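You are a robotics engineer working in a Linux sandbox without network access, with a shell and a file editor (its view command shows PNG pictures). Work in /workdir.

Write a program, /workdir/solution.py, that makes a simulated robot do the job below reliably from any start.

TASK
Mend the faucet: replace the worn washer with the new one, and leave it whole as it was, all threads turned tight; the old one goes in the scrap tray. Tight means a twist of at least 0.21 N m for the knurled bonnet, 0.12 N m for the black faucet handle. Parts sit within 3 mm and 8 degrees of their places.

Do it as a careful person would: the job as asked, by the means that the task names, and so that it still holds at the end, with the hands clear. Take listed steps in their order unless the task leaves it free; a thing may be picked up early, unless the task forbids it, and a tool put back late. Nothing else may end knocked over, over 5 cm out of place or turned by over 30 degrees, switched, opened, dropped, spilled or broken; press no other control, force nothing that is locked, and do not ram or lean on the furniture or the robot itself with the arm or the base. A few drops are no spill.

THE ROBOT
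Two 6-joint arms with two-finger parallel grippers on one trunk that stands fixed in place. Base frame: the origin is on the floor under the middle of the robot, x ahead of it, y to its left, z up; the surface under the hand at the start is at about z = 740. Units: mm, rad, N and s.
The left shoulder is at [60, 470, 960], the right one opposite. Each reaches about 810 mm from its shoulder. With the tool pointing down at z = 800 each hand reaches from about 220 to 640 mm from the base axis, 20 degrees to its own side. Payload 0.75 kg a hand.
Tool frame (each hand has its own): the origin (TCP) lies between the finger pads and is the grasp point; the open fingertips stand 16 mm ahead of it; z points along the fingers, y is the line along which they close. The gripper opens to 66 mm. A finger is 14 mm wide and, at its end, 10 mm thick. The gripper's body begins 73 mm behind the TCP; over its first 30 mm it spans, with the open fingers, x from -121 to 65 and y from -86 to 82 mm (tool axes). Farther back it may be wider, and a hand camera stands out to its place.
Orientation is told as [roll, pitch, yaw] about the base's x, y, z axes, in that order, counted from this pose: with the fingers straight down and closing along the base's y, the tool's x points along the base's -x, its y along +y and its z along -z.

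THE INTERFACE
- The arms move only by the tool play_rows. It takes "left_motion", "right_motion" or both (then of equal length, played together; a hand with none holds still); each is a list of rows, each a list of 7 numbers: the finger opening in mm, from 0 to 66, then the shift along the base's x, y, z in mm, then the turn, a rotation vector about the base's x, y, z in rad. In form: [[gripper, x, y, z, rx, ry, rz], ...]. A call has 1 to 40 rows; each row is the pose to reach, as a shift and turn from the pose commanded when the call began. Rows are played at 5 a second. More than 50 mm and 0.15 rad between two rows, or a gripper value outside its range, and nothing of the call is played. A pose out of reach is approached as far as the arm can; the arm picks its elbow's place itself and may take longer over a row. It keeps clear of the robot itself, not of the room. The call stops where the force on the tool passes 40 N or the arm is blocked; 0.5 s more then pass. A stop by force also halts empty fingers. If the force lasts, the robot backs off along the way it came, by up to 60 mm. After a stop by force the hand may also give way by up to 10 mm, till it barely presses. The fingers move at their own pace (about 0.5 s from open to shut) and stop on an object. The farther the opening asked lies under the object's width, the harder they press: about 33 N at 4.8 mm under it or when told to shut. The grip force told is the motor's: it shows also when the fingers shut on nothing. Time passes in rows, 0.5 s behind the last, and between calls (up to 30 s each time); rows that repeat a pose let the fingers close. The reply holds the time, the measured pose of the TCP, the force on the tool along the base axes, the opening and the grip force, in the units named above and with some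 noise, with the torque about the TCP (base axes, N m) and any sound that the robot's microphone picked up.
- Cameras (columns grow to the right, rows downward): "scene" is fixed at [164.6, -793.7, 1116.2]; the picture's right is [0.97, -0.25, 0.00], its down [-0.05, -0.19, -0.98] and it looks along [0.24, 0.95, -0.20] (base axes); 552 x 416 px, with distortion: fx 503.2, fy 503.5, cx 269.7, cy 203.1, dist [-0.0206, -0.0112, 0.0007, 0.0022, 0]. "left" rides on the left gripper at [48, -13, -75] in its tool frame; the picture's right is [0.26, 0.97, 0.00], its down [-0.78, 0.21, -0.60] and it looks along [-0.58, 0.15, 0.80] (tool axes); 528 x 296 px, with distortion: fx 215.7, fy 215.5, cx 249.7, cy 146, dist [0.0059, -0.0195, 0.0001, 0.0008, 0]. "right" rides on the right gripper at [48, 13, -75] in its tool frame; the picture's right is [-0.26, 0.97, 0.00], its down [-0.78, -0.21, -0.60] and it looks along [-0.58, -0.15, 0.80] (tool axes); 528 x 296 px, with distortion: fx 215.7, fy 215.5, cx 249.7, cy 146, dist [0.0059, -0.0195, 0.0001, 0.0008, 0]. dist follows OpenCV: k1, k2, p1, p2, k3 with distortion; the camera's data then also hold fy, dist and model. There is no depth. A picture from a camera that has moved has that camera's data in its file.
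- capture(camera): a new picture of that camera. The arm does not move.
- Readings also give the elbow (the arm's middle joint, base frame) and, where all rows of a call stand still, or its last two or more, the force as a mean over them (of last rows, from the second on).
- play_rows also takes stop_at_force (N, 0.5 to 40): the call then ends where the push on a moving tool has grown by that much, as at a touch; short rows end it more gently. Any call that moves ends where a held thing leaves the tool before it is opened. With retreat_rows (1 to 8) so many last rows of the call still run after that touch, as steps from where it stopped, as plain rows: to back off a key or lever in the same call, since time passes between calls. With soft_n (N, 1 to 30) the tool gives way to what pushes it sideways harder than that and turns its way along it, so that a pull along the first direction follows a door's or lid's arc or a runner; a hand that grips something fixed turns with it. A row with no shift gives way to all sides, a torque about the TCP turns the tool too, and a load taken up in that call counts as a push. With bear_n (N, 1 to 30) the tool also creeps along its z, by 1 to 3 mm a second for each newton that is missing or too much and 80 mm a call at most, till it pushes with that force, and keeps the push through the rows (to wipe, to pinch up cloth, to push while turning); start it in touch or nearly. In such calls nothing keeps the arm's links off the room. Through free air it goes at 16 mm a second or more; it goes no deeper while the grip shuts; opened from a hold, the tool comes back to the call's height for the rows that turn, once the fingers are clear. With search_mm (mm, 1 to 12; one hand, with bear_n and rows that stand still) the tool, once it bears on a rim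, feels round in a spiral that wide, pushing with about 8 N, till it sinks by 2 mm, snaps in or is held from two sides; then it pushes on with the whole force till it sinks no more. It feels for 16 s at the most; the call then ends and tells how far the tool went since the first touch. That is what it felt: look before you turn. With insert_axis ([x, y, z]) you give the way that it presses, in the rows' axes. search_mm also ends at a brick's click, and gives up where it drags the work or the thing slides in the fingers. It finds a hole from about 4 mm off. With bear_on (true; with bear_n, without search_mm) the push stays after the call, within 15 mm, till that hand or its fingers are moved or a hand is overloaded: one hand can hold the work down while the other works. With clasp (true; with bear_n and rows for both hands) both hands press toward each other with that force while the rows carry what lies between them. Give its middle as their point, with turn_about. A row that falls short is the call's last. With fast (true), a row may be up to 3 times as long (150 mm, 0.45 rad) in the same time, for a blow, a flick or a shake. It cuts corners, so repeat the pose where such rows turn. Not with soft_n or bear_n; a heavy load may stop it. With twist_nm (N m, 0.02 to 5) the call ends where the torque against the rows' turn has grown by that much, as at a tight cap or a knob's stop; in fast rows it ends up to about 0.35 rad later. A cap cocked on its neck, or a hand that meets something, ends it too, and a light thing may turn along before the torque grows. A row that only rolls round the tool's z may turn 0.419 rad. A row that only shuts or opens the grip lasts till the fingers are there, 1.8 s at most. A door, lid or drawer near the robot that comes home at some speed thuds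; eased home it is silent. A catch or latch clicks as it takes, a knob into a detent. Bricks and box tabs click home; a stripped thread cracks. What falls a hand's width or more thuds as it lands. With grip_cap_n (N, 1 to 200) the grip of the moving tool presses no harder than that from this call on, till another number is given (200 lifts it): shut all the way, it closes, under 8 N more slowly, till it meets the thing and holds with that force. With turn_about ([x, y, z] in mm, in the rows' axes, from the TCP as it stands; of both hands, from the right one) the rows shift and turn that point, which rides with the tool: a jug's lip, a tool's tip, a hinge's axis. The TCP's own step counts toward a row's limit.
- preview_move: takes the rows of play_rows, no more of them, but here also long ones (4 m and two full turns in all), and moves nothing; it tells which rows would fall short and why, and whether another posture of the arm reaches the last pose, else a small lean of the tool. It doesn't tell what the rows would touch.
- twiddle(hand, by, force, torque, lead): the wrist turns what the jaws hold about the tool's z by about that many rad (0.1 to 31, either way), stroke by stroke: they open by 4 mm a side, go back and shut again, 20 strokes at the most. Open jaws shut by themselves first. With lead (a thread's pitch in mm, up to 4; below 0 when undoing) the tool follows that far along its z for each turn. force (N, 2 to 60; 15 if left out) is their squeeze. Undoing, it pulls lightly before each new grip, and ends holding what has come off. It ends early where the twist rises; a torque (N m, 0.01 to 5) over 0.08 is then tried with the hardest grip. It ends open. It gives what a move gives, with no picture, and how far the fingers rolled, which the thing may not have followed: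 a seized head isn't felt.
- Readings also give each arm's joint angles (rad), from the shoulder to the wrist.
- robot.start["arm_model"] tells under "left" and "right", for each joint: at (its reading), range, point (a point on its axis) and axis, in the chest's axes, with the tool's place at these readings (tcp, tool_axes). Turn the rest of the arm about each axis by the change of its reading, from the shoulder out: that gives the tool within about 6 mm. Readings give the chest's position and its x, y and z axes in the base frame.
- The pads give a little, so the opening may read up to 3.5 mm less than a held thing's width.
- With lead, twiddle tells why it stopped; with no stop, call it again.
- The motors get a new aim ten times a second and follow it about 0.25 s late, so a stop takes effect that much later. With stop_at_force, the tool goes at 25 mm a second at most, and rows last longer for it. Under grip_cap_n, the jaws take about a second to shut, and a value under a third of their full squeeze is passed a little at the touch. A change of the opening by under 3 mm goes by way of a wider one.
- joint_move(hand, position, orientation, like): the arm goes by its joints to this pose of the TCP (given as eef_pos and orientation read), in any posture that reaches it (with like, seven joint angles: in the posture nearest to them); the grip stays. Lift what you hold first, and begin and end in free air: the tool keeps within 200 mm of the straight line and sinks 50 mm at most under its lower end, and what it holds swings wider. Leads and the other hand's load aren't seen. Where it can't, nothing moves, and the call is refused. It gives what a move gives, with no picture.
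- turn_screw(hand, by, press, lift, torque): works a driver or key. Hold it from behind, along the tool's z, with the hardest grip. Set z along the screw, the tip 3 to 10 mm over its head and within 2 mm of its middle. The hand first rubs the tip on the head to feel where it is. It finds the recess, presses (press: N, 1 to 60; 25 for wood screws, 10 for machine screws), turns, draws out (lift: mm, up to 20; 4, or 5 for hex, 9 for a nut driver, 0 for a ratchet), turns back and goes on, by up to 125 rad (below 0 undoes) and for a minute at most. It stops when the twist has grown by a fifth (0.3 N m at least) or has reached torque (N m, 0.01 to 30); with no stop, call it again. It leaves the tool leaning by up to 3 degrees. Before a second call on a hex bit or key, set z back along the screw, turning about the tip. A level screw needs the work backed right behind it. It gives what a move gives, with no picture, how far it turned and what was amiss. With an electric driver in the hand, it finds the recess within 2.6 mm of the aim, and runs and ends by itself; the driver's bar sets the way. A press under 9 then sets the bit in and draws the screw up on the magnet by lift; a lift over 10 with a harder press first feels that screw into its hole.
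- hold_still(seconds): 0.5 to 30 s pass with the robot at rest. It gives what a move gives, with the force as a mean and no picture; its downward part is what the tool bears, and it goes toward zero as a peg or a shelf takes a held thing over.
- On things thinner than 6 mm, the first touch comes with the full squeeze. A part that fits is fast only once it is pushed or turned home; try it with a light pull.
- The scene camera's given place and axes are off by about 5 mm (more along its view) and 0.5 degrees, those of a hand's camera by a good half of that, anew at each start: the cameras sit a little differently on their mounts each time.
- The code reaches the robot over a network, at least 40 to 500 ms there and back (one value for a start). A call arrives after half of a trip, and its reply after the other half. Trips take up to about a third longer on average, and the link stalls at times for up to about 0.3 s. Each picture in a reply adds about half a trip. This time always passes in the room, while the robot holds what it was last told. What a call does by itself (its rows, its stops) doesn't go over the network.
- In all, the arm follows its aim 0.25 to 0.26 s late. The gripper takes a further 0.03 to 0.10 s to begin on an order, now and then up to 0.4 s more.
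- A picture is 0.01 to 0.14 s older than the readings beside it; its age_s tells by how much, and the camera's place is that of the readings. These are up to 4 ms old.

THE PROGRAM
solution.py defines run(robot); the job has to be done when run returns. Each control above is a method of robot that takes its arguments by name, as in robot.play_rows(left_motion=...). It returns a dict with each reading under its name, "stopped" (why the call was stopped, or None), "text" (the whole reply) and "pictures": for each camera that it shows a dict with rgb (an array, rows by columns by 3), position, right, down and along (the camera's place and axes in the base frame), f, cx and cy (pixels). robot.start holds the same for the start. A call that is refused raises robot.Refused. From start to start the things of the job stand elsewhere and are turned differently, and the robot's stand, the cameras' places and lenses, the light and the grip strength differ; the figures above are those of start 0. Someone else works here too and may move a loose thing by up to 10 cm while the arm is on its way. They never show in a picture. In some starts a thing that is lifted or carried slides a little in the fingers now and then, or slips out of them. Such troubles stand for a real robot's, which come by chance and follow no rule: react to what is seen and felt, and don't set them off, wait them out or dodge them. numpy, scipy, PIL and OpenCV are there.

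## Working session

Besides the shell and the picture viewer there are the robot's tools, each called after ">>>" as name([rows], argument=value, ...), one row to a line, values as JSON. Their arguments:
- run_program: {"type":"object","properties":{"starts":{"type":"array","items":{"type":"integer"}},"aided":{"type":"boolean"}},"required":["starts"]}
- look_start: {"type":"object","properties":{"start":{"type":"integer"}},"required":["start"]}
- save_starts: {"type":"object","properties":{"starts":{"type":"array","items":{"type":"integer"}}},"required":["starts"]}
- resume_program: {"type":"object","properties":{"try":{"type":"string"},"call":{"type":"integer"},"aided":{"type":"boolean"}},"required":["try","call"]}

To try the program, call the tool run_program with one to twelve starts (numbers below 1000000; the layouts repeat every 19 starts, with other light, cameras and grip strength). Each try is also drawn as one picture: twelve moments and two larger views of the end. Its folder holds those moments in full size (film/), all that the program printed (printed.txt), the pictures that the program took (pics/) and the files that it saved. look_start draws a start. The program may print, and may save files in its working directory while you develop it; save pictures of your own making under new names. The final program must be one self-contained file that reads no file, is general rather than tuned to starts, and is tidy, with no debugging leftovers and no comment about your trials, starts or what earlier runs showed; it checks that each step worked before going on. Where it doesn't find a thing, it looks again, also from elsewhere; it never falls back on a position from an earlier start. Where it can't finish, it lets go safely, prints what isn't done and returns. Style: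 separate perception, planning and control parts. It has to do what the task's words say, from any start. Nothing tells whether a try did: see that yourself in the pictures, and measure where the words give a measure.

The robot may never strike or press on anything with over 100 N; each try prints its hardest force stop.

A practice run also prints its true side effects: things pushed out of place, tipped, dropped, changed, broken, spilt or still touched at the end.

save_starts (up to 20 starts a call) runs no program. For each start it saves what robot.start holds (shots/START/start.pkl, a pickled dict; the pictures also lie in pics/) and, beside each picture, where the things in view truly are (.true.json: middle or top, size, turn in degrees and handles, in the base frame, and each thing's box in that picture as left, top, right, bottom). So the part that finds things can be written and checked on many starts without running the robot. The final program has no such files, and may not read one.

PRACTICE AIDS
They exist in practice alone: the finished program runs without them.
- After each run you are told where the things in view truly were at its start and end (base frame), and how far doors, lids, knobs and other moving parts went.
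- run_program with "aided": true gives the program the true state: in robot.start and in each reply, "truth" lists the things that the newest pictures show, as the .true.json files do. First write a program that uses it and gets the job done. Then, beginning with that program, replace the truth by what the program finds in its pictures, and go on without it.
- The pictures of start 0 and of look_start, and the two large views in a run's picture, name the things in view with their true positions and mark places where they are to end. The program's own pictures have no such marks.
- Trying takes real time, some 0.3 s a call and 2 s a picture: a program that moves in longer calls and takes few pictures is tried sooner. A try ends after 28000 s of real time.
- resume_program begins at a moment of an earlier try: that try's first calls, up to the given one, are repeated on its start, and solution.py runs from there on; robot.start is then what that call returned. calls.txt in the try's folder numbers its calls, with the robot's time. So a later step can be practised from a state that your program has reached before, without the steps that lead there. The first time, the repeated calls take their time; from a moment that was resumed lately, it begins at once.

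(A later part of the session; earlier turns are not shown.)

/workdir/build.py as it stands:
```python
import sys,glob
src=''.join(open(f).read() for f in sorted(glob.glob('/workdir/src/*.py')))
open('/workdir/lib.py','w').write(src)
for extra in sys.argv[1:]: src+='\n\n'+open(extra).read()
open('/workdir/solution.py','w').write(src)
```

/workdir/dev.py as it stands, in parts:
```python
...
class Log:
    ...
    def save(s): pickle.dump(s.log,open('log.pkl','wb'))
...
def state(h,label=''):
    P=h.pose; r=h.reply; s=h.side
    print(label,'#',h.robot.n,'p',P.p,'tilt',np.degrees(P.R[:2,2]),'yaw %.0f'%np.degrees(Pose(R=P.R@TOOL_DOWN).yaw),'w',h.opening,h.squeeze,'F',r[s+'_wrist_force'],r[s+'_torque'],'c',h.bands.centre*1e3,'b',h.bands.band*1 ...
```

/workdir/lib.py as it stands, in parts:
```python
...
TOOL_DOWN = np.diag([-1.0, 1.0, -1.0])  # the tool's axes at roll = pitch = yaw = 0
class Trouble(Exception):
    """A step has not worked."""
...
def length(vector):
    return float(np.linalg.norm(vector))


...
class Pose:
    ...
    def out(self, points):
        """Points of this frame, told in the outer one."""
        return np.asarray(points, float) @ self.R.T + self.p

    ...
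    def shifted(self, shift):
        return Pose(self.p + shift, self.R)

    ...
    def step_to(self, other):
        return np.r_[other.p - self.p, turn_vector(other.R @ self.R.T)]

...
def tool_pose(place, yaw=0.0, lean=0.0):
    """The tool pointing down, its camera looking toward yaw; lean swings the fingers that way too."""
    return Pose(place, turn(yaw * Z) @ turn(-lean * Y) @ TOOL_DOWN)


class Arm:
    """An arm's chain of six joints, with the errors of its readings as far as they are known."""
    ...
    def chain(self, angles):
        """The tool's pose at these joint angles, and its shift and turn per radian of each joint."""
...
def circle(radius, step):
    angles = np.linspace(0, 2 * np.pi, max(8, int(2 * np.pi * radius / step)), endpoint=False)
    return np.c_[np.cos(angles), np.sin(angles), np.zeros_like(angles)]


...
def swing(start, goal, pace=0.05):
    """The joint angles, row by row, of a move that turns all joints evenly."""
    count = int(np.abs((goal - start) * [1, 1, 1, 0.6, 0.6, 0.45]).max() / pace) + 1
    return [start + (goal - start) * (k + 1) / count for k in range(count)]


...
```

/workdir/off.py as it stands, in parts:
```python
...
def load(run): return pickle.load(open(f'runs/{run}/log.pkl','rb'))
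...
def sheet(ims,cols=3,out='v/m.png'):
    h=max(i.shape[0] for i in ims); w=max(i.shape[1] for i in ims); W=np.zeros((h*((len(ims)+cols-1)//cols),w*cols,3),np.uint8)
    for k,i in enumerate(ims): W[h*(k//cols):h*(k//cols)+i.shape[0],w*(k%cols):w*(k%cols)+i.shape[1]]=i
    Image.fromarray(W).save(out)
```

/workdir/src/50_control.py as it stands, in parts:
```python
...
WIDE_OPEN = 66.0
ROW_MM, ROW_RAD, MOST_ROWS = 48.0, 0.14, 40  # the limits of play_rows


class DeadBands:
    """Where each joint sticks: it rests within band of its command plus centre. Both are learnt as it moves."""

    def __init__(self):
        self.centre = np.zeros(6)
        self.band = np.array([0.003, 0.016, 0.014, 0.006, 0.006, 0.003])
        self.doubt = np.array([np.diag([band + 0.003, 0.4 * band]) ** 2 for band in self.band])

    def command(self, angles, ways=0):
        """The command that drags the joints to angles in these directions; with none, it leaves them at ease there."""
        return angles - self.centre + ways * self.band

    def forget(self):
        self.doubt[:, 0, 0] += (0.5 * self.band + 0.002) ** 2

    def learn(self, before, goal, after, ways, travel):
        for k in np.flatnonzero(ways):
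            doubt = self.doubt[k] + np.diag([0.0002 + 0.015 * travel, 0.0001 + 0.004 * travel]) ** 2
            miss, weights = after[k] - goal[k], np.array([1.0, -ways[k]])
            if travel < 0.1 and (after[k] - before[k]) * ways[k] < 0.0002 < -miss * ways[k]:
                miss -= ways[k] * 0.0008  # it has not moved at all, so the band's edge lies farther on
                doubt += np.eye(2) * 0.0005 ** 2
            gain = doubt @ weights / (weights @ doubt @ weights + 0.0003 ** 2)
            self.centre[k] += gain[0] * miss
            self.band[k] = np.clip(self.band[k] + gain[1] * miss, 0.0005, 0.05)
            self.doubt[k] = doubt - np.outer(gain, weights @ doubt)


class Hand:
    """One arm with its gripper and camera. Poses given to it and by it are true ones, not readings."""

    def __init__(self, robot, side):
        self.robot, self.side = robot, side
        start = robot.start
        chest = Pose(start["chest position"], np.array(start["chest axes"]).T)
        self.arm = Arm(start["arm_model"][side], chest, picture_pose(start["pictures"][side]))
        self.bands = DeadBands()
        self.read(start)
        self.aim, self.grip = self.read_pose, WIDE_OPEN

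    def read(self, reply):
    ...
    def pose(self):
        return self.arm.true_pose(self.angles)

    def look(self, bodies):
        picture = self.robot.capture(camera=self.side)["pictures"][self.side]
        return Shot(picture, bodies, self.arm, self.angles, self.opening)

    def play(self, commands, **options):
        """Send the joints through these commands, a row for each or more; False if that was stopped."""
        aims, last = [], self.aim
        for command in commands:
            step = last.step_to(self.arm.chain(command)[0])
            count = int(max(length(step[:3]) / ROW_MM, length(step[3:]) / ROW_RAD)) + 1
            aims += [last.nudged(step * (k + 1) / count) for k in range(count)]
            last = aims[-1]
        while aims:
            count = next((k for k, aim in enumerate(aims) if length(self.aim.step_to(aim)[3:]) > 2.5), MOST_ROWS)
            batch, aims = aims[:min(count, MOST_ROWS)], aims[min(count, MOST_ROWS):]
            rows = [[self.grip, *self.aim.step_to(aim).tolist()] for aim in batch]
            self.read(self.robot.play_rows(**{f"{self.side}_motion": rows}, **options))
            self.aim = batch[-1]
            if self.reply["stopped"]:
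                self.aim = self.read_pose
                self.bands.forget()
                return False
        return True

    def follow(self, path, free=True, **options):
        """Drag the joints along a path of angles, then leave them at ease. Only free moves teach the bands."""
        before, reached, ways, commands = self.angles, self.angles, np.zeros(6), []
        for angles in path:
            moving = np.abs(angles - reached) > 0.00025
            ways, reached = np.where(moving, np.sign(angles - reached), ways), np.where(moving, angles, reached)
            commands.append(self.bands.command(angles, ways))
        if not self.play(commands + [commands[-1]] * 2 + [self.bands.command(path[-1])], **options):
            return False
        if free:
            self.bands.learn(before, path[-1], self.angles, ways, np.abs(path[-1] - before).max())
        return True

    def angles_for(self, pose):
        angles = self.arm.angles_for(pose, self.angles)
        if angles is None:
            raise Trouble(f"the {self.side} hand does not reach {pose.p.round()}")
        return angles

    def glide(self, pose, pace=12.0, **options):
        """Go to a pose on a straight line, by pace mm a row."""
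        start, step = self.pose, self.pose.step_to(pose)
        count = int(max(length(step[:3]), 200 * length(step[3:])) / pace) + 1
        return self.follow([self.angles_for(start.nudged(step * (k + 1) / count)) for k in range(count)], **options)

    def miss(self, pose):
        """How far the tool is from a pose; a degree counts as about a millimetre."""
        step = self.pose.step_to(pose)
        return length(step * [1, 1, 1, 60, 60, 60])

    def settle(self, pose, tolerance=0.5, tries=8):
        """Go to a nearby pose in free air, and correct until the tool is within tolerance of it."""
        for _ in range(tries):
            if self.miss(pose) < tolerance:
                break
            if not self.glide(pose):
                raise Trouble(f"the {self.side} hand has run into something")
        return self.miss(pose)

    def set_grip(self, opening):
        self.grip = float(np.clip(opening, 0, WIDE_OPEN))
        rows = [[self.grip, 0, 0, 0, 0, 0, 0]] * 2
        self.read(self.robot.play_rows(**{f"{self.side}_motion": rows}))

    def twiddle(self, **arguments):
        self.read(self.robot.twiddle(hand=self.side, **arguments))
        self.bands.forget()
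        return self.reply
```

>>> run_program(starts=[2,10,13], aided=true)

```text
start 2: the program ran to its end; ended at 173 s after 148 calls; force stops 0; side effects: none; picture: runs/006_start2/film.png
truly, at the start (base frame, mm): new washer middle [392.0, 129.0, 756.0], turned -70.0 degrees; knurled bonnet middle [400.0, -60.0, 854.0], turned -90.0 degrees; black faucet handle middle [400.0, -60.0, 917.0], turned -90.0 degrees; scrap top [421.0, -227.0, 744.0], turned -86.0 degrees; washer block middle [392.0, 129.0, 749.0], turned -70.0 degrees; scrap tray middle [421.0, -227.0, 751.0], turned -86.0 degrees; blue relief valve middle [370.0, 330.0, 754.0], turned 90.0 degrees; yellow pressure knob middle [260.0, 345.0, 747.0], turned 90.0 degrees; valve rest middle [370.0, 330.0, 745.0], turned -90.0 degrees
truly, at the end (base frame, mm): new washer middle [392.0, 129.0, 756.0], turned -70.0 degrees; knurled bonnet middle [400.0, -60.0, 854.0], turned -90.0 degrees; black faucet handle middle [400.0, -60.0, 917.0], turned -90.0 degrees; scrap top [421.0, -227.0, 744.0], turned -86.0 degrees; scrap tray middle [421.0, -227.0, 751.0], turned -86.0 degrees; washer block middle [392.0, 129.0, 749.0], turned -70.0 degrees; leaflet middle [634.0, -43.0, 873.0], turned -77.0 degrees; blue relief valve middle [370.0, 330.0, 754.0], turned 90.0 degrees; yellow pressure knob middle [260.0, 345.0, 747.0], turned 90.0 degrees; valve rest middle [370.0, 330.0, 745.0], turned -90.0 degrees
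-- 1 joint_move {'hand': 'right', 'position': [330.0, -200.0, 930.0], 'orientation': [0.0, -0.0, 0.8]} stopped= None | 
[ 330. -200.  930.] [0.0, -0.0, 0.8] [ 328.7 -199.5  928.1] [-0.0019999999999999996, 0.009, 0.8]

start 10: the program ran to its end; ended at 183 s after 148 calls; force stops 0; side effects: none; picture: runs/006_start10/film.png
truly, at the start (base frame, mm): new washer middle [380.0, 89.0, 756.0], turned -71.0 degrees; knurled bonnet middle [450.0, -60.0, 854.0], turned -90.0 degrees; black faucet handle middle [450.0, -60.0, 917.0], turned -90.0 degrees; scrap top [477.0, -253.0, 744.0], turned -123.0 degrees; washer block middle [380.0, 89.0, 749.0], turned -71.0 degrees; scrap tray middle [477.0, -253.0, 751.0], turned -123.0 degrees; yellow pressure knob middle [310.0, 345.0, 747.0], turned 90.0 degrees; blue relief valve middle [420.0, 330.0, 754.0], turned 90.0 degrees; valve rest middle [420.0, 330.0, 745.0], turned -90.0 degrees
truly, at the end (base frame, mm): new washer middle [380.0, 89.0, 756.0], turned -71.0 degrees; knurled bonnet middle [450.0, -60.0, 854.0], turned -90.0 degrees; black faucet handle middle [450.0, -60.0, 917.0], turned -90.0 degrees; scrap top [477.0, -253.0, 744.0], turned -123.0 degrees; scrap tray middle [477.0, -253.0, 751.0], turned -123.0 degrees; washer block middle [380.0, 89.0, 749.0], turned -71.0 degrees; yellow pressure knob middle [310.0, 345.0, 747.0], turned 90.0 degrees; blue relief valve middle [420.0, 330.0, 754.0], turned 90.0 degrees; valve rest middle [420.0, 330.0, 745.0], turned -90.0 degrees
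-- 1 joint_move {'hand': 'right', 'position': [330.0, -200.0, 930.0], 'orientation': [0.0, -0.0, 0.8]} stopped= None | 
[ 330. -200.  930.] [0.0, -0.0, 0.8] [ 330.5 -201.5  929.2] [0.0, 0.009, 0.796]

start 13: the program ran to its end; ended at 186 s after 148 calls; force stops 0; side effects: none; picture: runs/006_start13/film.png
truly, at the start (base frame, mm): new washer middle [440.0, 132.0, 756.0], turned -84.0 degrees; knurled bonnet middle [450.0, -60.0, 854.0], turned -90.0 degrees; black faucet handle middle [450.0, -60.0, 917.0], turned -90.0 degrees; scrap top [349.0, -7.0, 744.0], turned -157.0 degrees; scrap tray middle [349.0, -7.0, 751.0], turned -157.0 degrees; washer block middle [440.0, 132.0, 749.0], turned -84.0 degrees; yellow pressure knob middle [310.0, 345.0, 747.0], turned 90.0 degrees; blue relief valve middle [420.0, 330.0, 754.0], turned 90.0 degrees; valve rest middle [420.0, 330.0, 745.0], turned -90.0 degrees
truly, at the end (base frame, mm): new washer middle [440.0, 132.0, 756.0], turned -84.0 degrees; knurled bonnet middle [450.0, -60.0, 854.0], turned -90.0 degrees; black faucet handle middle [450.0, -60.0, 917.0], turned -90.0 degrees; scrap top [349.0, -7.0, 744.0], turned -157.0 degrees; scrap tray middle [349.0, -7.0, 751.0], turned -157.0 degrees; washer block middle [440.0, 132.0, 749.0], turned -84.0 degrees; yellow pressure knob middle [310.0, 345.0, 747.0], turned 90.0 degrees; valve rest middle [420.0, 330.0, 745.0], turned -90.0 degrees
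-- 1 joint_move {'hand': 'right', 'position': [330.0, -200.0, 930.0], 'orientation': [0.0, -0.0, 0.8]} stopped= None | 
[ 330. -200.  930.] [0.0, -0.0, 0.8] [ 329.  -200.   928.9] [0.0, 0.011, 0.7959999999999999]
```

```bash
cd /workdir; head -5 runs/006_start*/printed.txt; python -c "import matplotlib; print(matplotlib.__version__)"
```

```text
==> runs/006_start10/printed.txt <==
-- 1 joint_move {'hand': 'right', 'position': [330.0, -200.0, 930.0], 'orientation': [0.0, -0.0, 0.8]} stopped= None | 
[ 330. -200.  930.] [0.0, -0.0, 0.8] [ 330.5 -201.5  929.2] [0.0, 0.009, 0.796]

==> runs/006_start13/printed.txt <==
-- 1 joint_move {'hand': 'right', 'position': [330.0, -200.0, 930.0], 'orientation': [0.0, -0.0, 0.8]} stopped= None | 
[ 330. -200.  930.] [0.0, -0.0, 0.8] [ 329.  -200.   928.9] [0.0, 0.011, 0.7959999999999999]

==> runs/006_start2/printed.txt <==
-- 1 joint_move {'hand': 'right', 'position': [330.0, -200.0, 930.0], 'orientation': [0.0, -0.0, 0.8]} stopped= None | 
[ 330. -200.  930.] [0.0, -0.0, 0.8] [ 328.7 -199.5  928.1] [-0.0019999999999999996, 0.009, 0.8]Traceback (most recent call last):
  File "<string>", line 1, in <module>
    import matplotlib; print(matplotlib.__version__)
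    ^^^^^^^^^^^^^^^^^
ModuleNotFoundError: No module named 'matplotlib'
```

```bash
cd /workdir; cat > plot.py <<'EOF'
import numpy as np, cv2
def panel(series,w=260,h=200,title='',xl=None,yl=None):
    im=np.full((h,w,3),255,np.uint8)
    ax=np.concatenate([np.asarray(s[0],float) for s in series]); ay=np.concatenate([np.asarray(s[1],float) for s in series])
    xl=xl or (ax.min(),ax.max()); yl=yl or (ay.min(),ay.max())
    f=lambda x,y:(int(8+(x-xl[0])/(xl[1]-xl[0]+1e-9)*(w-16)),int(h-8-(y-yl[0])/(yl[1]-yl[0]+1e-9)*(h-28)))
    cv2.line(im,f(xl[0],0),f(xl[1],0),(200,200,200)); cv2.line(im,f(0,yl[0]),f(0,yl[1]),(200,200,200))
    C=[(220,0,0),(0,150,0),(0,0,230),(200,130,0),(150,0,150),(0,150,150)]
    for k,s in enumerate(series):
        pts=[f(x,y) for x,y in zip(s[0],s[1])]
        for p in pts: cv2.circle(im,p,2,C[k%6],-1)
        if len(s)>2:
            for a,b in zip(pts,pts[1:]): cv2.line(im,a,b,C[k%6])
    cv2.putText(im,f'{title} x{xl[0]:.3g}..{xl[1]:.3g} y{yl[0]:.3g}..{yl[1]:.3g}',(2,12),0,.38,(0,0,0)); cv2.rectangle(im,(0,0),(w-1,h-1),(0,0,0))
    return im
EOF
cat > t2.py <<'EOF'
from off import *; from plot import *
ims=[]
for s in (2,10,13):
    o=pickle.load(open(f'runs/006_start{s}/out.pkl','rb'))
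    U=np.array([x[2] for x in o])*1e3; Q=np.array([x[3] for x in o])*1e3; K=np.array([x[1] for x in o]); N=np.array([x[0] for x in o])
    Qp=np.roll(Q,1,0)
    if s==2:
        m=K=='ramp'; ims+=[panel([(U[m,j]-U[0,j],Q[m,j]-U[0,j],1)],title=f'ramp{j}') for j in range(6)]
    ims+=[panel([((U-Qp)[(N==n)&(K!='go')&(K!='ramp'),j],(U-Q)[(N==n)&(K!='go')&(K!='ramp'),j]) for n in range(3)],title=f's{s} j{j}') for j in range(6)]
sheet(ims,6)
EOF
python t2.py
```

```text
(no output)
```

View /workdir/v/m.png

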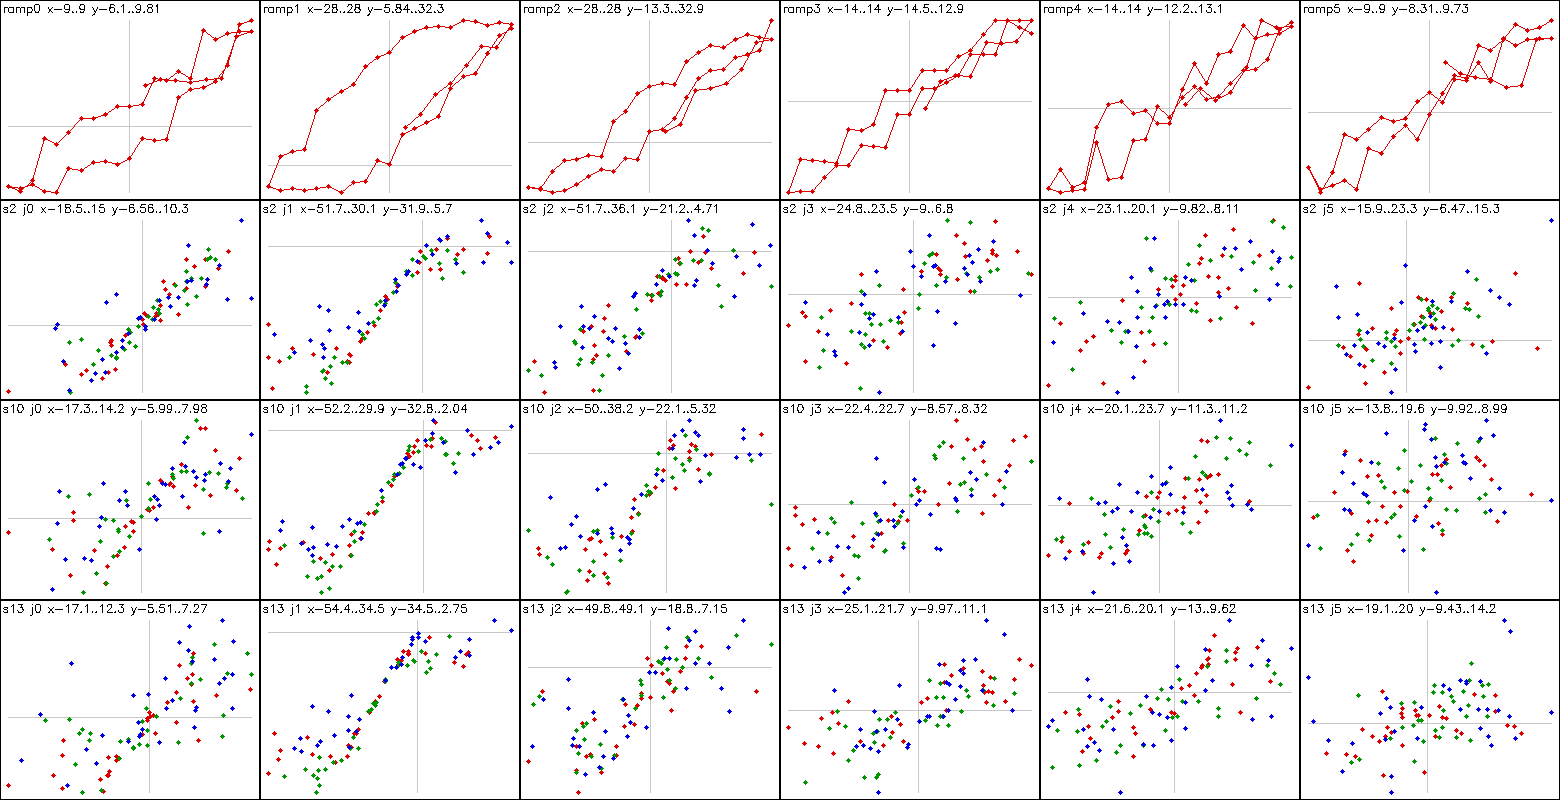

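```bash
cd /workdir; cat > t3.py <<'EOF'
from off import *; from plot import *
ims=[]
for s in (2,10):
    o=pickle.load(open(f'runs/006_start{s}/out.pkl','rb')); log=load(f'006_start{s}')[2:]
    U=np.array([x[2] for x in o])*1e3; Q=np.array([x[3] for x in o])*1e3; K=np.array([x[1] for x in o]); N=np.array([x[0] for x in o])
    J=np.array([np.array(d['right_joint angles'])[Arm.JOINTS] for _,_,d in log])*1e3
    print(len(J),len(Q),(J-Q).mean(0),(J-Q)[N==0].std(0))
    m=K=='ramp'; ims+=[panel([(U[m,j]-U[0,j],J[m,j]-U[0,j],1)],title=f'ramp{j}') for j in range(6)]
    Qp=np.roll(J,1,0)
    ims+=[panel([((U-Qp)[(N==n)&(K!='go')&(K!='ramp'),j],(U-J)[(N==n)&(K!='go')&(K!='ramp'),j]) for n in range(3)],title=f's{s} j{j}') for j in range(6)]
    if s==2:
        for k in range(6,32): print(U[k]-U[0],J[k]-U[0],Q[k]-U[0],log[k][2]['right_eef_pos'],log[k][2]['right_orientation'],log[k][2]['time_s'])
sheet(ims,6)
EOF
python t3.py
```

```text
147 147 [ 0.69  0.31 -1.28  0.07  1.02  0.09] [0.65 0.76 0.94 0.85 1.03 1.04]
[ 6.75 21.   21.   10.5  10.5   6.75] [ 6.25 26.18 19.67  9.08 13.85  3.58] [ 4.37 26.36 19.66  9.19 13.06  2.89] [320.6, -204.7, 914.9] [0.009, 0.059, 0.798] 9.2
[ 7.88 24.5  24.5  12.25 12.25  7.88] [ 9.25 26.18 26.67  9.08 12.85  6.58] [ 8.26 26.13 26.94  9.48 11.98  7.66] [318.0, -205.2, 913.1] [0.009, 0.065, 0.797] 10.3
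[ 9. 28. 28. 14. 14.  9.] [ 9.25 31.18 26.67 14.08 12.85  6.58] [ 8.71 31.38 27.6  12.82 12.07  7.84] [317.1, -205.0, 911.0] [0.012, 0.071, 0.796] 11.3
[ 8.1 25.2 25.2 12.6 12.6  8.1] [ 9.25 31.18 26.67 14.08 12.85  6.58] [ 8.71 31.82 28.09 12.82 11.14  7.82] [317.1, -205.0, 910.7] [0.012, 0.071, 0.796] 12.4
[ 7.2 22.4 22.4 11.2 11.2  7.2] [ 9.25 31.18 26.67 14.08 12.85  6.58] [ 8.53 31.2  28.98 12.81 10.88  7.65] [317.0, -205.2, 910.7] [0.012, 0.071, 0.796] 13.4
[ 6.3 19.6 19.6  9.8  9.8  6.3] [ 9.25 31.18 26.67 12.08 10.85  6.58] [ 7.97 32.04 27.73 12.77 10.3   7.09] [317.5, -205.0, 910.7] [0.012, 0.07, 0.796] 14.5
[ 5.4 16.8 16.8  8.4  8.4  5.4] [ 9.25 31.18 24.67 10.08 12.85  6.58] [ 8.85 32.34 25.41 10.59 12.29  7.83] [317.8, -204.8, 911.2] [0.01, 0.07, 0.797] 15.5
[ 4.5 14.  14.   7.   7.   4.5] [ 6.25 31.18 23.67  9.08  8.85  3.58] [ 4.38 30.77 25.91  8.07  8.4   3.29] [319.8, -205.8, 911.6] [0.008, 0.065, 0.798] 16.6
[ 3.6 11.2 11.2  5.6  5.6  3.6] [ 4.25 31.18 21.67  7.08  8.85  3.58] [ 5.03 30.84 24.22  7.12  8.    5.31] [320.2, -205.3, 912.0] [0.007, 0.063, 0.797] 17.6
[2.7 8.4 8.4 4.2 4.2 2.7] [ 4.25 31.18 19.67  5.08  5.85  3.58] [ 4.24 30.58 21.67  4.84  3.8   3.38] [321.9, -204.6, 912.7] [0.005, 0.056, 0.799] 18.7
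[1.8 5.6 5.6 2.8 2.8 1.8] [ 4.25 30.18 14.67  5.08  6.85  3.58] [ 4.39 29.83 15.53  4.89  6.68  3.52] [322.9, -203.5, 914.6] [0.005, 0.052, 0.799] 19.8
[0.9 2.8 2.8 1.4 1.4 0.9] [ 2.25 30.18 14.67  5.08  5.85 -0.42] [ 1.97 28.54 15.71  4.82  2.81  1.1 ] [324.1, -203.6, 915.0] [0.005, 0.047, 0.799] 20.8
[0. 0. 0. 0. 0. 0.] [ 2.25 26.18 12.67  0.08 -0.15  1.58] [ 1.81 25.09 15.14  1.68 -2.21  2.16] [325.5, -203.1, 916.4] [0.002, 0.038, 0.799] 21.8
[-0.9 -2.8 -2.8 -1.4 -1.4 -0.9] [ 2.25 25.18 10.67  0.08 -0.15  1.58] [ 1.81 24.12 13.11  1.68 -2.21  1.16] [326.0, -202.6, 917.3] [0.002, 0.035, 0.8] 22.9
[-1.8 -5.6 -5.6 -2.8 -2.8 -1.8] [ 2.25 21.18  7.67  0.08 -0.15  1.58] [ 1.05 21.99  8.28  1.69 -0.24 -0.61] [327.1, -201.9, 919.4] [0.002, 0.03, 0.801] 24.0
[-2.7 -8.4 -8.4 -4.2 -4.2 -2.7] [ 2.25 19.18  3.67 -2.92 -0.15  1.58] [ 0.67 18.09  5.56 -3.69 -0.71 -0.88] [328.7, -201.9, 921.6] [-0.003, 0.023, 0.803] 25.0
[ -3.6 -11.2 -11.2  -5.6  -5.6  -3.6] [ 0.25 16.18 -3.33 -4.92  1.85 -0.42] [ 0.74 16.56 -3.72 -4.61  1.1  -0.46] [330.7, -200.1, 924.7] [-0.004, 0.014, 0.803] 26.1
[ -4.5 -14.  -14.   -7.   -7.   -4.5] [-0.75 14.18 -4.33 -4.92 -0.15 -1.42] [-0.57 14.77 -3.43 -4.59  0.58 -1.77] [331.1, -200.4, 925.3] [-0.004, 0.012, 0.803] 27.1
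[ -5.4 -16.8 -16.8  -8.4  -8.4  -5.4] [-0.75 12.18 -6.33 -8.92 -1.15 -1.42] [-1.71 12.2  -4.58 -9.91 -2.8  -2.8 ] [332.9, -200.6, 926.6] [-0.009, 0.005, 0.805] 28.1
[ -6.3 -19.6 -19.6  -9.8  -9.8  -6.3] [-0.75  4.18 -6.33 -9.92 -8.15 -1.42] [ -1.15   3.57  -4.87  -9.55 -10.87  -2.31] [334.1, -199.0, 930.0] [-0.009, -0.012, 0.805] 29.2
[ -7.2 -22.4 -22.4 -11.2 -11.2  -7.2] [ -4.75   4.18 -10.33  -9.92  -8.15  -5.42] [ -5.07   3.11  -7.82  -9.4  -11.5   -6.28] [335.9, -199.3, 931.0] [-0.009, -0.016, 0.805] 30.3
[ -8.1 -25.2 -25.2 -12.6 -12.6  -8.1] [ -4.75   2.18 -13.33  -9.92  -8.15  -7.42] [ -6.02   1.96 -12.32  -9.27  -8.86  -8.31] [336.8, -198.9, 932.7] [-0.009, -0.019, 0.806] 31.3
[ -9. -28. -28. -14. -14.  -9.] [ -4.75  -2.82 -13.33 -13.92 -10.15  -7.42] [ -5.56  -4.66 -12.01 -14.48 -11.65  -5.73] [337.8, -199.0, 935.2] [-0.014, -0.028, 0.806] 32.4
[ -8.1 -25.2 -25.2 -12.6 -12.6  -8.1] [ -4.75  -4.82 -13.33 -13.92 -12.15  -7.42] [ -5.8   -5.41 -12.73 -14.36 -12.21  -8.  ] [338.1, -198.8, 935.7] [-0.014, -0.03, 0.808] 33.4
[ -7.2 -22.4 -22.4 -11.2 -11.2  -7.2] [ -4.75  -4.82 -15.33 -13.92 -12.15  -7.42] [ -5.43  -4.99 -13.32 -14.37 -12.04  -7.63] [338.1, -198.6, 935.7] [-0.014, -0.03, 0.808] 34.5
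[ -6.3 -19.6 -19.6  -9.8  -9.8  -6.3] [ -4.75  -4.82 -15.33 -13.92 -10.15  -7.42] [ -6.07  -5.5  -12.99 -12.23 -11.8   -7.14] [337.9, -198.6, 935.8] [-0.012, -0.03, 0.806] 35.5
147 147 [-0.47 -0.11 -0.26 -0.08  0.24 -0.04] [0.69 0.68 0.9  0.75 0.89 1.01]
```

View /workdir/v/m.png

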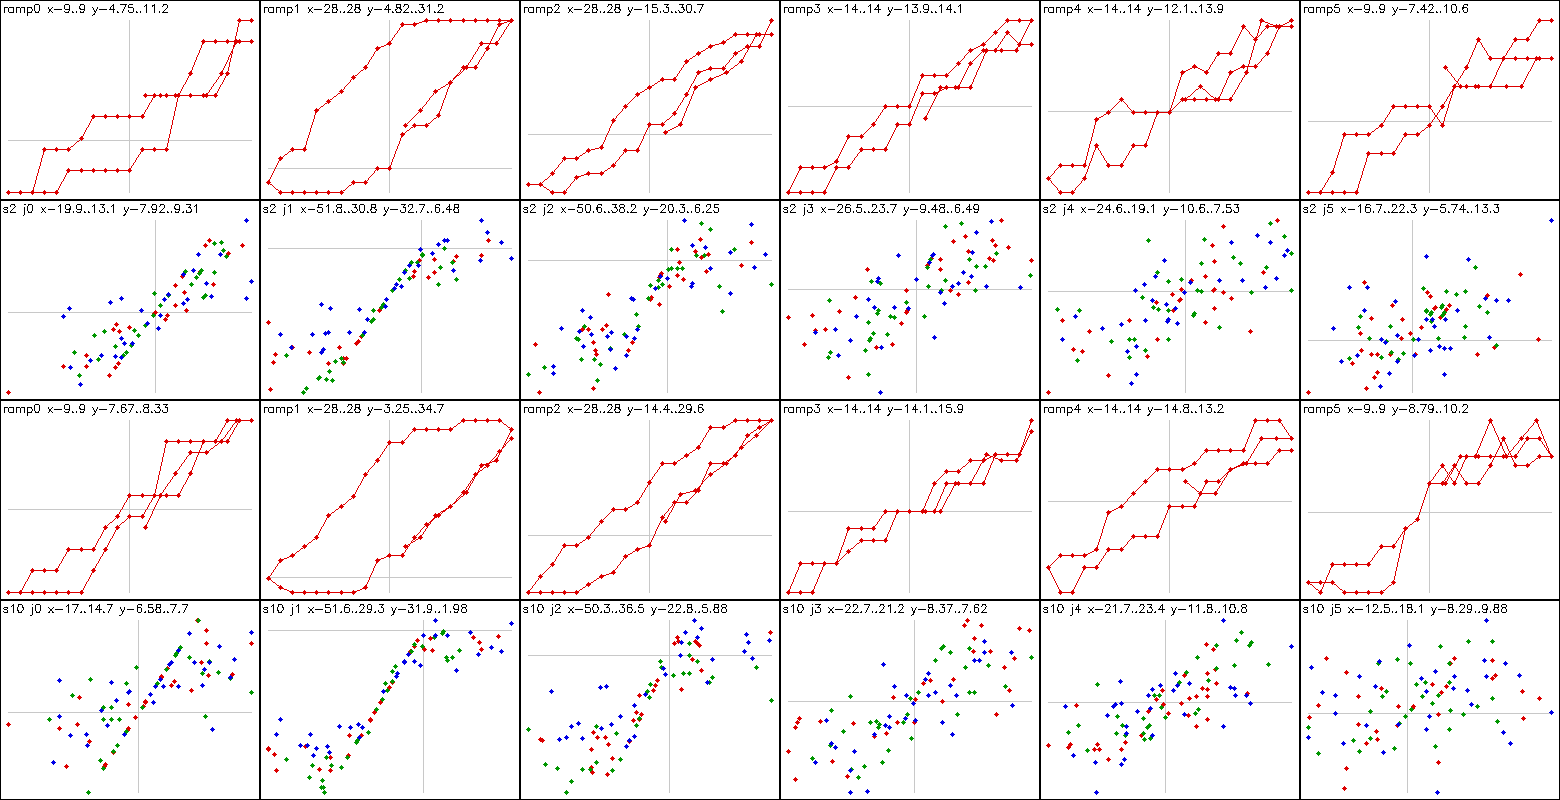

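```bash
cd /workdir
python - <<'EOF'
p='/workdir/src/50_control.py'; s=open(p).read()
a=s.index("class DeadBands"); b=s.index("class Hand")
s=s[:a]+'''class DeadBands:
    """Where each joint sticks: it rests within band of its command plus centre. Both are learnt as it moves."""

    SCATTER = 0.002  # how far a joint that slips ends from where it was expected

    def __init__(self):
        self.centre = np.array([0.0, 0.013, 0.007, 0.0, 0.0, 0.0])
        self.band = np.array([0.003, 0.013, 0.008, 0.003, 0.004, 0.002])
        self.doubt = np.array([np.diag([0.002 + 0.2 * band, 0.0005 + 0.15 * band]) ** 2 for band in self.band])

    def command(self, angles, ways=0):
        """The command that drags the joints to angles in these directions; with none, it leaves them at ease there."""
        return angles - self.centre + ways * self.band

    def learn(self, goal, reached, ways, travel):
        for k in np.flatnonzero(ways):
            doubt = self.doubt[k] + np.diag([0.0005 + 0.004 * travel, 0.0003]) ** 2
            miss, weights = np.clip(reached[k] - goal[k], -0.012, 0.012), np.array([1.0, -ways[k]])
            gain = doubt @ weights / (weights @ doubt @ weights + self.SCATTER ** 2)
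            self.centre[k] += gain[0] * miss
            self.band[k] = np.clip(self.band[k] + gain[1] * miss, 0.001, 0.04)
            self.doubt[k] = doubt - np.outer(gain, weights @ doubt)


'''+s[b:]
s=s.replace("""                self.aim = self.read_pose
                self.bands.forget()
                return False""","""                self.anchor()
                return False""")
s=s.replace("self.bands.learn(before, path[-1], self.angles, ways, np.abs(path[-1] - before).max())","self.bands.learn(path[-1], self.angles, ways, np.abs(path[-1] - before)[1:3].max())")
s=s.replace("""    def look(self, bodies):""","""    def anchor(self):
        \"\"\"Command the pose that the tool has, so that it is known what later rows count from.\"\"\"
        self.aim = self.arm.chain(self.bands.command(self.angles))[0]
        axes = self.aim.R @ TOOL_DOWN
        orientation = [np.arctan2(axes[2, 1], axes[2, 2]), -np.arcsin(axes[2, 0]), np.arctan2(axes[1, 0], axes[0, 0])]
        self.read(self.robot.joint_move(hand=self.side, position=self.aim.p.tolist(),
                                        orientation=[float(angle) for angle in orientation],
                                        like=np.insert(self.angles, 2, 0).tolist()))

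    def look(self, bodies):""")
s=s.replace("""        self.aim, self.grip = self.read_pose, WIDE_OPEN
""","""        self.grip = WIDE_OPEN
        self.anchor()
""")
a=s.index("    def miss("); b=s.index("    def set_grip")
s=s[:a]+'''    def miss(self, pose):
        return length(MISS_WEIGHTS * self.pose.step_to(pose))

    def correct(self, pose):
        """Step toward a nearby pose with those joints only whose move gains more than its scatter loses."""
        tool, rates = self.arm.chain(self.angles + self.arm.errors[:6])
        miss, rates = MISS_WEIGHTS * tool.step_to(pose), MISS_WEIGHTS[:, None] * rates
        options = []
        for choice in range(1, 64):
            chosen = rates * (choice >> np.arange(6) & 1)
            change = np.linalg.pinv(chosen) @ miss
            options.append((length(miss - rates @ change) ** 2 + length(0.7 * DeadBands.SCATTER * chosen) ** 2, change))
        return self.follow([self.angles + min(options, key=lambda option: option[0])[1]])

    def settle(self, pose, tolerance=0.8, tries=10):
        """Go to a nearby pose in free air, and correct until the tool is within tolerance of it."""
        for attempt in range(tries):
            if self.miss(pose) < tolerance * (1 + attempt / tries):
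                break
            if not (self.correct(pose) if self.miss(pose) < 6 else self.glide(pose)):
                raise Trouble(f"the {self.side} hand has run into something")

'''+s[b:]
s=s[:s.index("    def twiddle")]+"\n"
s=s.replace("""# the limits of play_rows
""","""# the limits of play_rows
MISS_WEIGHTS = np.array([1, 1, 0.4, 50, 50, 10])  # what counts in a pose: the place across, and the tilt
""")
open(p,'w').write(s)
EOF
cat > x2.py <<'EOF'
def run(robot):
    r=Log(robot); out=[]
    try:
        h=Hand(r,'right'); state(h)
        rng=np.random.default_rng(1)
        for n,P in enumerate([tool_pose((330,-170,930),.8),tool_pose((250,-100,930),-.5),tool_pose((280,-300,800),.3)]):
            h.follow(swing(h.angles,h.arm.angles_for(P))); print('arrive',h.pose.step_to(P)*[1,1,1,57,57,57])
            for k in range(8):
                Q=P.shifted(rng.uniform(-1,1,3)*[10,10,10]) if k%2==0 else Q.shifted(-8*Z)
                h.glide(Q); e=h.pose.step_to(Q)*[1,1,1,57,57,57]; m=[h.miss(Q)]
                while m[-1]>.8 and len(m)<10: h.correct(Q); m.append(h.miss(Q))
                print(k%2,e,np.array(m))
            state(h)
    except Exception: traceback.print_exc(file=sys.stdout)
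    r.save()
EOF
python build.py dev.py x2.py
```

```text
(no output)
```

>>> run_program(starts=[2,13], aided=true)

```text
start 2: the program ran to its end; ended at 86 s after 53 calls; force stops 0; side effects: none; picture: runs/007_start2/film.png
truly, at the start (base frame, mm): new washer middle [392.0, 129.0, 756.0], turned -70.0 degrees; knurled bonnet middle [400.0, -60.0, 854.0], turned -90.0 degrees; black faucet handle middle [400.0, -60.0, 917.0], turned -90.0 degrees; scrap top [421.0, -227.0, 744.0], turned -86.0 degrees; washer block middle [392.0, 129.0, 749.0], turned -70.0 degrees; scrap tray middle [421.0, -227.0, 751.0], turned -86.0 degrees; blue relief valve middle [370.0, 330.0, 754.0], turned 90.0 degrees; yellow pressure knob middle [260.0, 345.0, 747.0], turned 90.0 degrees; valve rest middle [370.0, 330.0, 745.0], turned -90.0 degrees
truly, at the end (base frame, mm): new washer middle [392.0, 129.0, 756.0], turned -70.0 degrees; knurled bonnet middle [400.0, -60.0, 854.0], turned -90.0 degrees; black faucet handle middle [400.0, -60.0, 917.0], turned -90.0 degrees; scrap top [421.0, -227.0, 744.0], turned -86.0 degrees; scrap tray middle [421.0, -227.0, 751.0], turned -86.0 degrees; washer block middle [392.0, 129.0, 749.0], turned -70.0 degrees; leaflet middle [634.0, -43.0, 873.0], turned -77.0 degrees; blue relief valve middle [370.0, 330.0, 754.0], turned 90.0 degrees; yellow pressure knob middle [260.0, 345.0, 747.0], turned 90.0 degrees; valve rest middle [370.0, 330.0, 745.0], turned -90.0 degrees
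-- 1 joint_move {'hand': 'right', 'position': [260.23819535630275, -125.6952841145308, 1110.3354267437624], 'orientation': [0.005244206296458592, -0.005132062284616753, 0.004999909702310856], 'like': [1.044238623429008, 0.1608759738596461, 0.0, 1.2220076877445936, -0.0011178055164165453, 1.7719710268328337, 1.0386151015721297]} stopped= None | 
 # 1 p [ 260.7 -125.  1103.1] tilt [-0.28 -0.69] yaw 0 w 66.2 0.0 F [-1.4, -2.9, -1.6] [0.01, 0.04, 0.03] c [ 0. 13.  7.  0.  0.  0.] b [ 3. 13.  8.  3.  4.  2.]
arrive [ 0.8   0.5   1.6   0.13 -0.44  0.11]
0 [ 0.74 -1.99 -0.22  0.08  0.16 -0.23] [2.13 0.72]
1 [-0.76 -0.09 -0.22 -0.01  0.32 -0.17] [0.82 0.54]
0 [-0.63 -0.96 -0.13 -0.28  0.12  0.06] [1.18 0.35]
1 [ 0.57  0.64  0.47 -0.   -0.    0.11] [0.88 0.59]
0 [ 0.35  0.08  0.79 -0.   -0.    0.11] [0.48]
1 [ 0.15 -0.32 -0.51 -0.12  0.12 -0.  ] [0.43]
0 [-1.75  0.27 -0.94 -0.16  0.16 -0.23] [1.82 0.7 ]
1 [-2.05  0.17 -0.84 -0.08  0.08  0.11] [2.08 0.65]
 # 16 p [ 321.  -164.7  922.9] tilt [-0.45  0.12] yaw 46 w 66.2 0.0 F [4.2, 4.5, 0.9] [-0.18, 0.27, -0.06] c [ 0.33 16.23  6.23  0.2   2.2   0.92] b [ 2.98 12.25  6.67  2.83  3.7   2.44]
arrive [ 0.6   0.3   0.5  -0.05 -0.1   0.06]
0 [-0.41 -1.33  0.16 -0.2  -0.02 -0.17] [1.4  1.28 0.62]
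1 [ 0.79  0.97  0.96 -0.15 -0.05  0.06] [1.32 0.47]
0 [-0.83 -0.02 -1.24 -0.05 -0.1   0.17] [0.97 0.62]
1 [ 0.47  0.38 -0.14  0.2   0.02  0.06] [0.63]
0 [ 0.37 -0.35  0.01  0.15 -0.08 -0.06] [0.53]
1 [-0.03  0.45 -0.39  0.2   0.02 -0.06] [0.51]
0 [-0.59 -0.8  -0.29 -0.2   0.24 -0.06] [1.03 0.53]
1 [ 0.31  0.4  -0.39 -0.15  0.08 -0.06] [0.55]
 # 30 p [ 245.3 -100.7  932. ] tilt [0.08 0.15] yaw -29 w 66.2 0.0 F [-1.7, -3.7, -2.4] [0.27, -0.06, -0.03] c [ 0.37 14.84  6.98  0.98 -0.73  0.11] b [ 2.32 13.38  5.14  3.17  3.5   3.51]
arrive [-1.   -0.9  -2.4  -0.23  0.35 -0.4 ]
0 [ 0.53  0.4   1.02  0.19 -0.24 -0.  ] [0.83 2.37 1.1  1.01 1.12 0.43]
1 [-0.07 -0.   -0.08 -0.03  0.11  0.11] [0.13]
0 [-0.96  0.01 -1.2  -0.   -0.    0.28] [1.08 1.09 0.61]
1 [ 0.24  0.21 -0.3   0.02 -0.05  0.06] [0.35]
0 [ 0.82  0.62 -0.23  0.05 -0.16  0.  ] [1.04 0.94 0.94 0.81 0.69]
1 [-0.28  0.12  0.07 -0.   -0.   -0.  ] [0.3]
0 [-0.77 -0.94  0.05 -0.03  0.11 -0.  ] [1.22 0.74]
1 [ 0.83  0.16  0.85  0.16 -0.13  0.28] [0.93 0.83 0.76]
 # 53 p [ 285.9 -297.1  800.5] tilt [ 0.2  -0.06] yaw 17 w 66.2 0.0 F [-0.5, -0.6, -1.5] [0.18, -0.21, 0.02] c [0.51 9.43 4.91 0.15 0.83 2.06] b [ 1.87 10.74  5.01  2.95  3.28  5.33]

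start 13: the program ran to its end; ended at 93 s after 55 calls; force stops 0; side effects: none; picture: runs/007_start13/film.png
truly, at the start (base frame, mm): new washer middle [440.0, 132.0, 756.0], turned -84.0 degrees; knurled bonnet middle [450.0, -60.0, 854.0], turned -90.0 degrees; black faucet handle middle [450.0, -60.0, 917.0], turned -90.0 degrees; scrap top [349.0, -7.0, 744.0], turned -157.0 degrees; scrap tray middle [349.0, -7.0, 751.0], turned -157.0 degrees; washer block middle [440.0, 132.0, 749.0], turned -84.0 degrees; yellow pressure knob middle [310.0, 345.0, 747.0], turned 90.0 degrees; blue relief valve middle [420.0, 330.0, 754.0], turned 90.0 degrees; valve rest middle [420.0, 330.0, 745.0], turned -90.0 degrees
truly, at the end (base frame, mm): new washer middle [440.0, 132.0, 756.0], turned -84.0 degrees; knurled bonnet middle [450.0, -60.0, 854.0], turned -90.0 degrees; black faucet handle middle [450.0, -60.0, 917.0], turned -90.0 degrees; scrap top [349.0, -7.0, 744.0], turned -157.0 degrees; scrap tray middle [349.0, -7.0, 751.0], turned -157.0 degrees; washer block middle [440.0, 132.0, 749.0], turned -84.0 degrees; yellow pressure knob middle [310.0, 345.0, 747.0], turned 90.0 degrees; valve rest middle [420.0, 330.0, 745.0], turned -90.0 degrees
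-- 1 joint_move {'hand': 'right', 'position': [307.6184505298842, -172.7986536104132, 1110.892984137157], 'orientation': [0.005345714009600345, -0.0058266883366584815, 0.0020094033350721192], 'like': [0.8765122499997453, 0.11895721999758822, 0.0, 1.2749510045329016, -0.0004979575181325986, 1.760270834377749, 0.8736607096949082]} stopped= None | 
 # 1 p [ 308.2 -172.1 1103.8] tilt [-0.4  -0.57] yaw 0 w 65.9 0.1 F [-1.4, -1.6, -1.9] [0.08, -0.04, 0.01] c [ 0. 13.  7.  0.  0.  0.] b [ 3. 13.  8.  3.  4.  2.]
arrive [ 2.3   0.9   3.    0.33 -0.4  -0.28]
0 [-0.56  0.31 -0.32 -0.   -0.   -0.17] [0.66]
1 [ 0.44 -1.19  0.48 -0.    0.16  0.4 ] [1.29 0.84 0.63]
0 [-1.83 -0.36 -1.13 -0.12 -0.04  0.46] [1.92 0.87 0.81 0.46]
1 [ 0.37  0.54 -0.23  0.2   0.04 -0.06] [0.68]
0 [-0.35  1.48 -0.51 -0.   -0.   -0.17] [1.54 0.72]
1 [-0.45  0.38 -0.11  0.08  0.24  0.06] [0.63]
0 [-0.15 -0.83 -1.64 -0.08  0.24 -0.06] [1.09 0.96 1.05 0.94 0.84 0.58]
1 [-0.65  0.47 -0.24 -0.   -0.   -0.06] [0.81 0.72]
 # 22 p [ 320.7 -165.6  923.2] tilt [-0.08 -0.08] yaw 46 w 65.9 0.0 F [-3.9, -4.1, -3.7] [0.3, -0.2, -0.03] c [ 0.62 16.    8.99  0.67 -2.13 -3.04] b [ 2.49 12.01  6.41  3.51  4.8   2.13]
arrive [ 1.1  -0.6  -0.5   0.1  -0.18  0.17]
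0 [-1.11 -0.33 -0.74 -0.1   0.18  0.17] [1.2  1.24 0.89 0.51]
1 [-0.61  0.07 -0.44 -0.1   0.05 -0.06] [0.64]
0 [-0.23 -0.22  0.26 -0.2   0.11 -0.06] [0.39]
1 [-0.03 -0.52 -0.24 -0.15 -0.05  0.06] [0.55]
0 [-1.33  1.05  0.71 -0.   -0.    0.17] [1.72 0.44]
1 [-0.23  1.15 -0.89  0.05  0.1  -0.06] [1.23 0.85 0.81 0.5 ]
0 [ 0.71 -0.5  -0.29 -0.05 -0.1   0.17] [0.88 0.39]
1 [ 0.31 -0.2  -1.19  0.15 -0.08  0.06] [0.62]
 # 39 p [ 245.3 -100.1  932.8] tilt [-0.08 -0.15] yaw -29 w 65.9 0.0 F [0.1, -0.2, -0.9] [-0.09, 0.0, -0.02] c [-0.07 15.26  7.63  0.65  0.74 -2.15] b [ 3.03 11.99  5.92  2.55  4.66  2.73]
arrive [-1.8  -2.1  -1.3  -0.4   0.71  0.4 ]
0 [ 0.63  1.8  -0.28  0.12 -0.38 -0.23] [1.94 0.78]
1 [-0.47  0.9   0.22  0.14 -0.08 -0.  ] [1.02 0.63]
0 [-0.66 -0.59  0.4  -0.14  0.08 -0.11] [0.91 1.04 0.55]
1 [-0.46 -0.09  0.1   0.14 -0.08 -0.11] [0.49]
0 [ 0.82  0.22  0.57  0.18 -0.18 -0.  ] [0.91 0.45]
1 [ 0.52  1.02 -0.93  0.19 -0.24 -0.  ] [1.23 0.42]
0 [-0.77 -0.14 -1.65 -0.08  0.27  0.4 ] [1.05 0.75]
1 [ 0.13 -0.14 -0.95 -0.14  0.08 -0.11] [0.45]
 # 55 p [ 285.4 -297.6  801.3] tilt [0.08 0.14] yaw 17 w 65.9 0.1 F [-4.9, -3.4, -0.1] [0.3, -0.24, -0.11] c [-0.82 11.18  6.35  0.13 -0.34 -1.04] b [ 3.49 10.9   6.34  1.29  5.1   2.96]
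```

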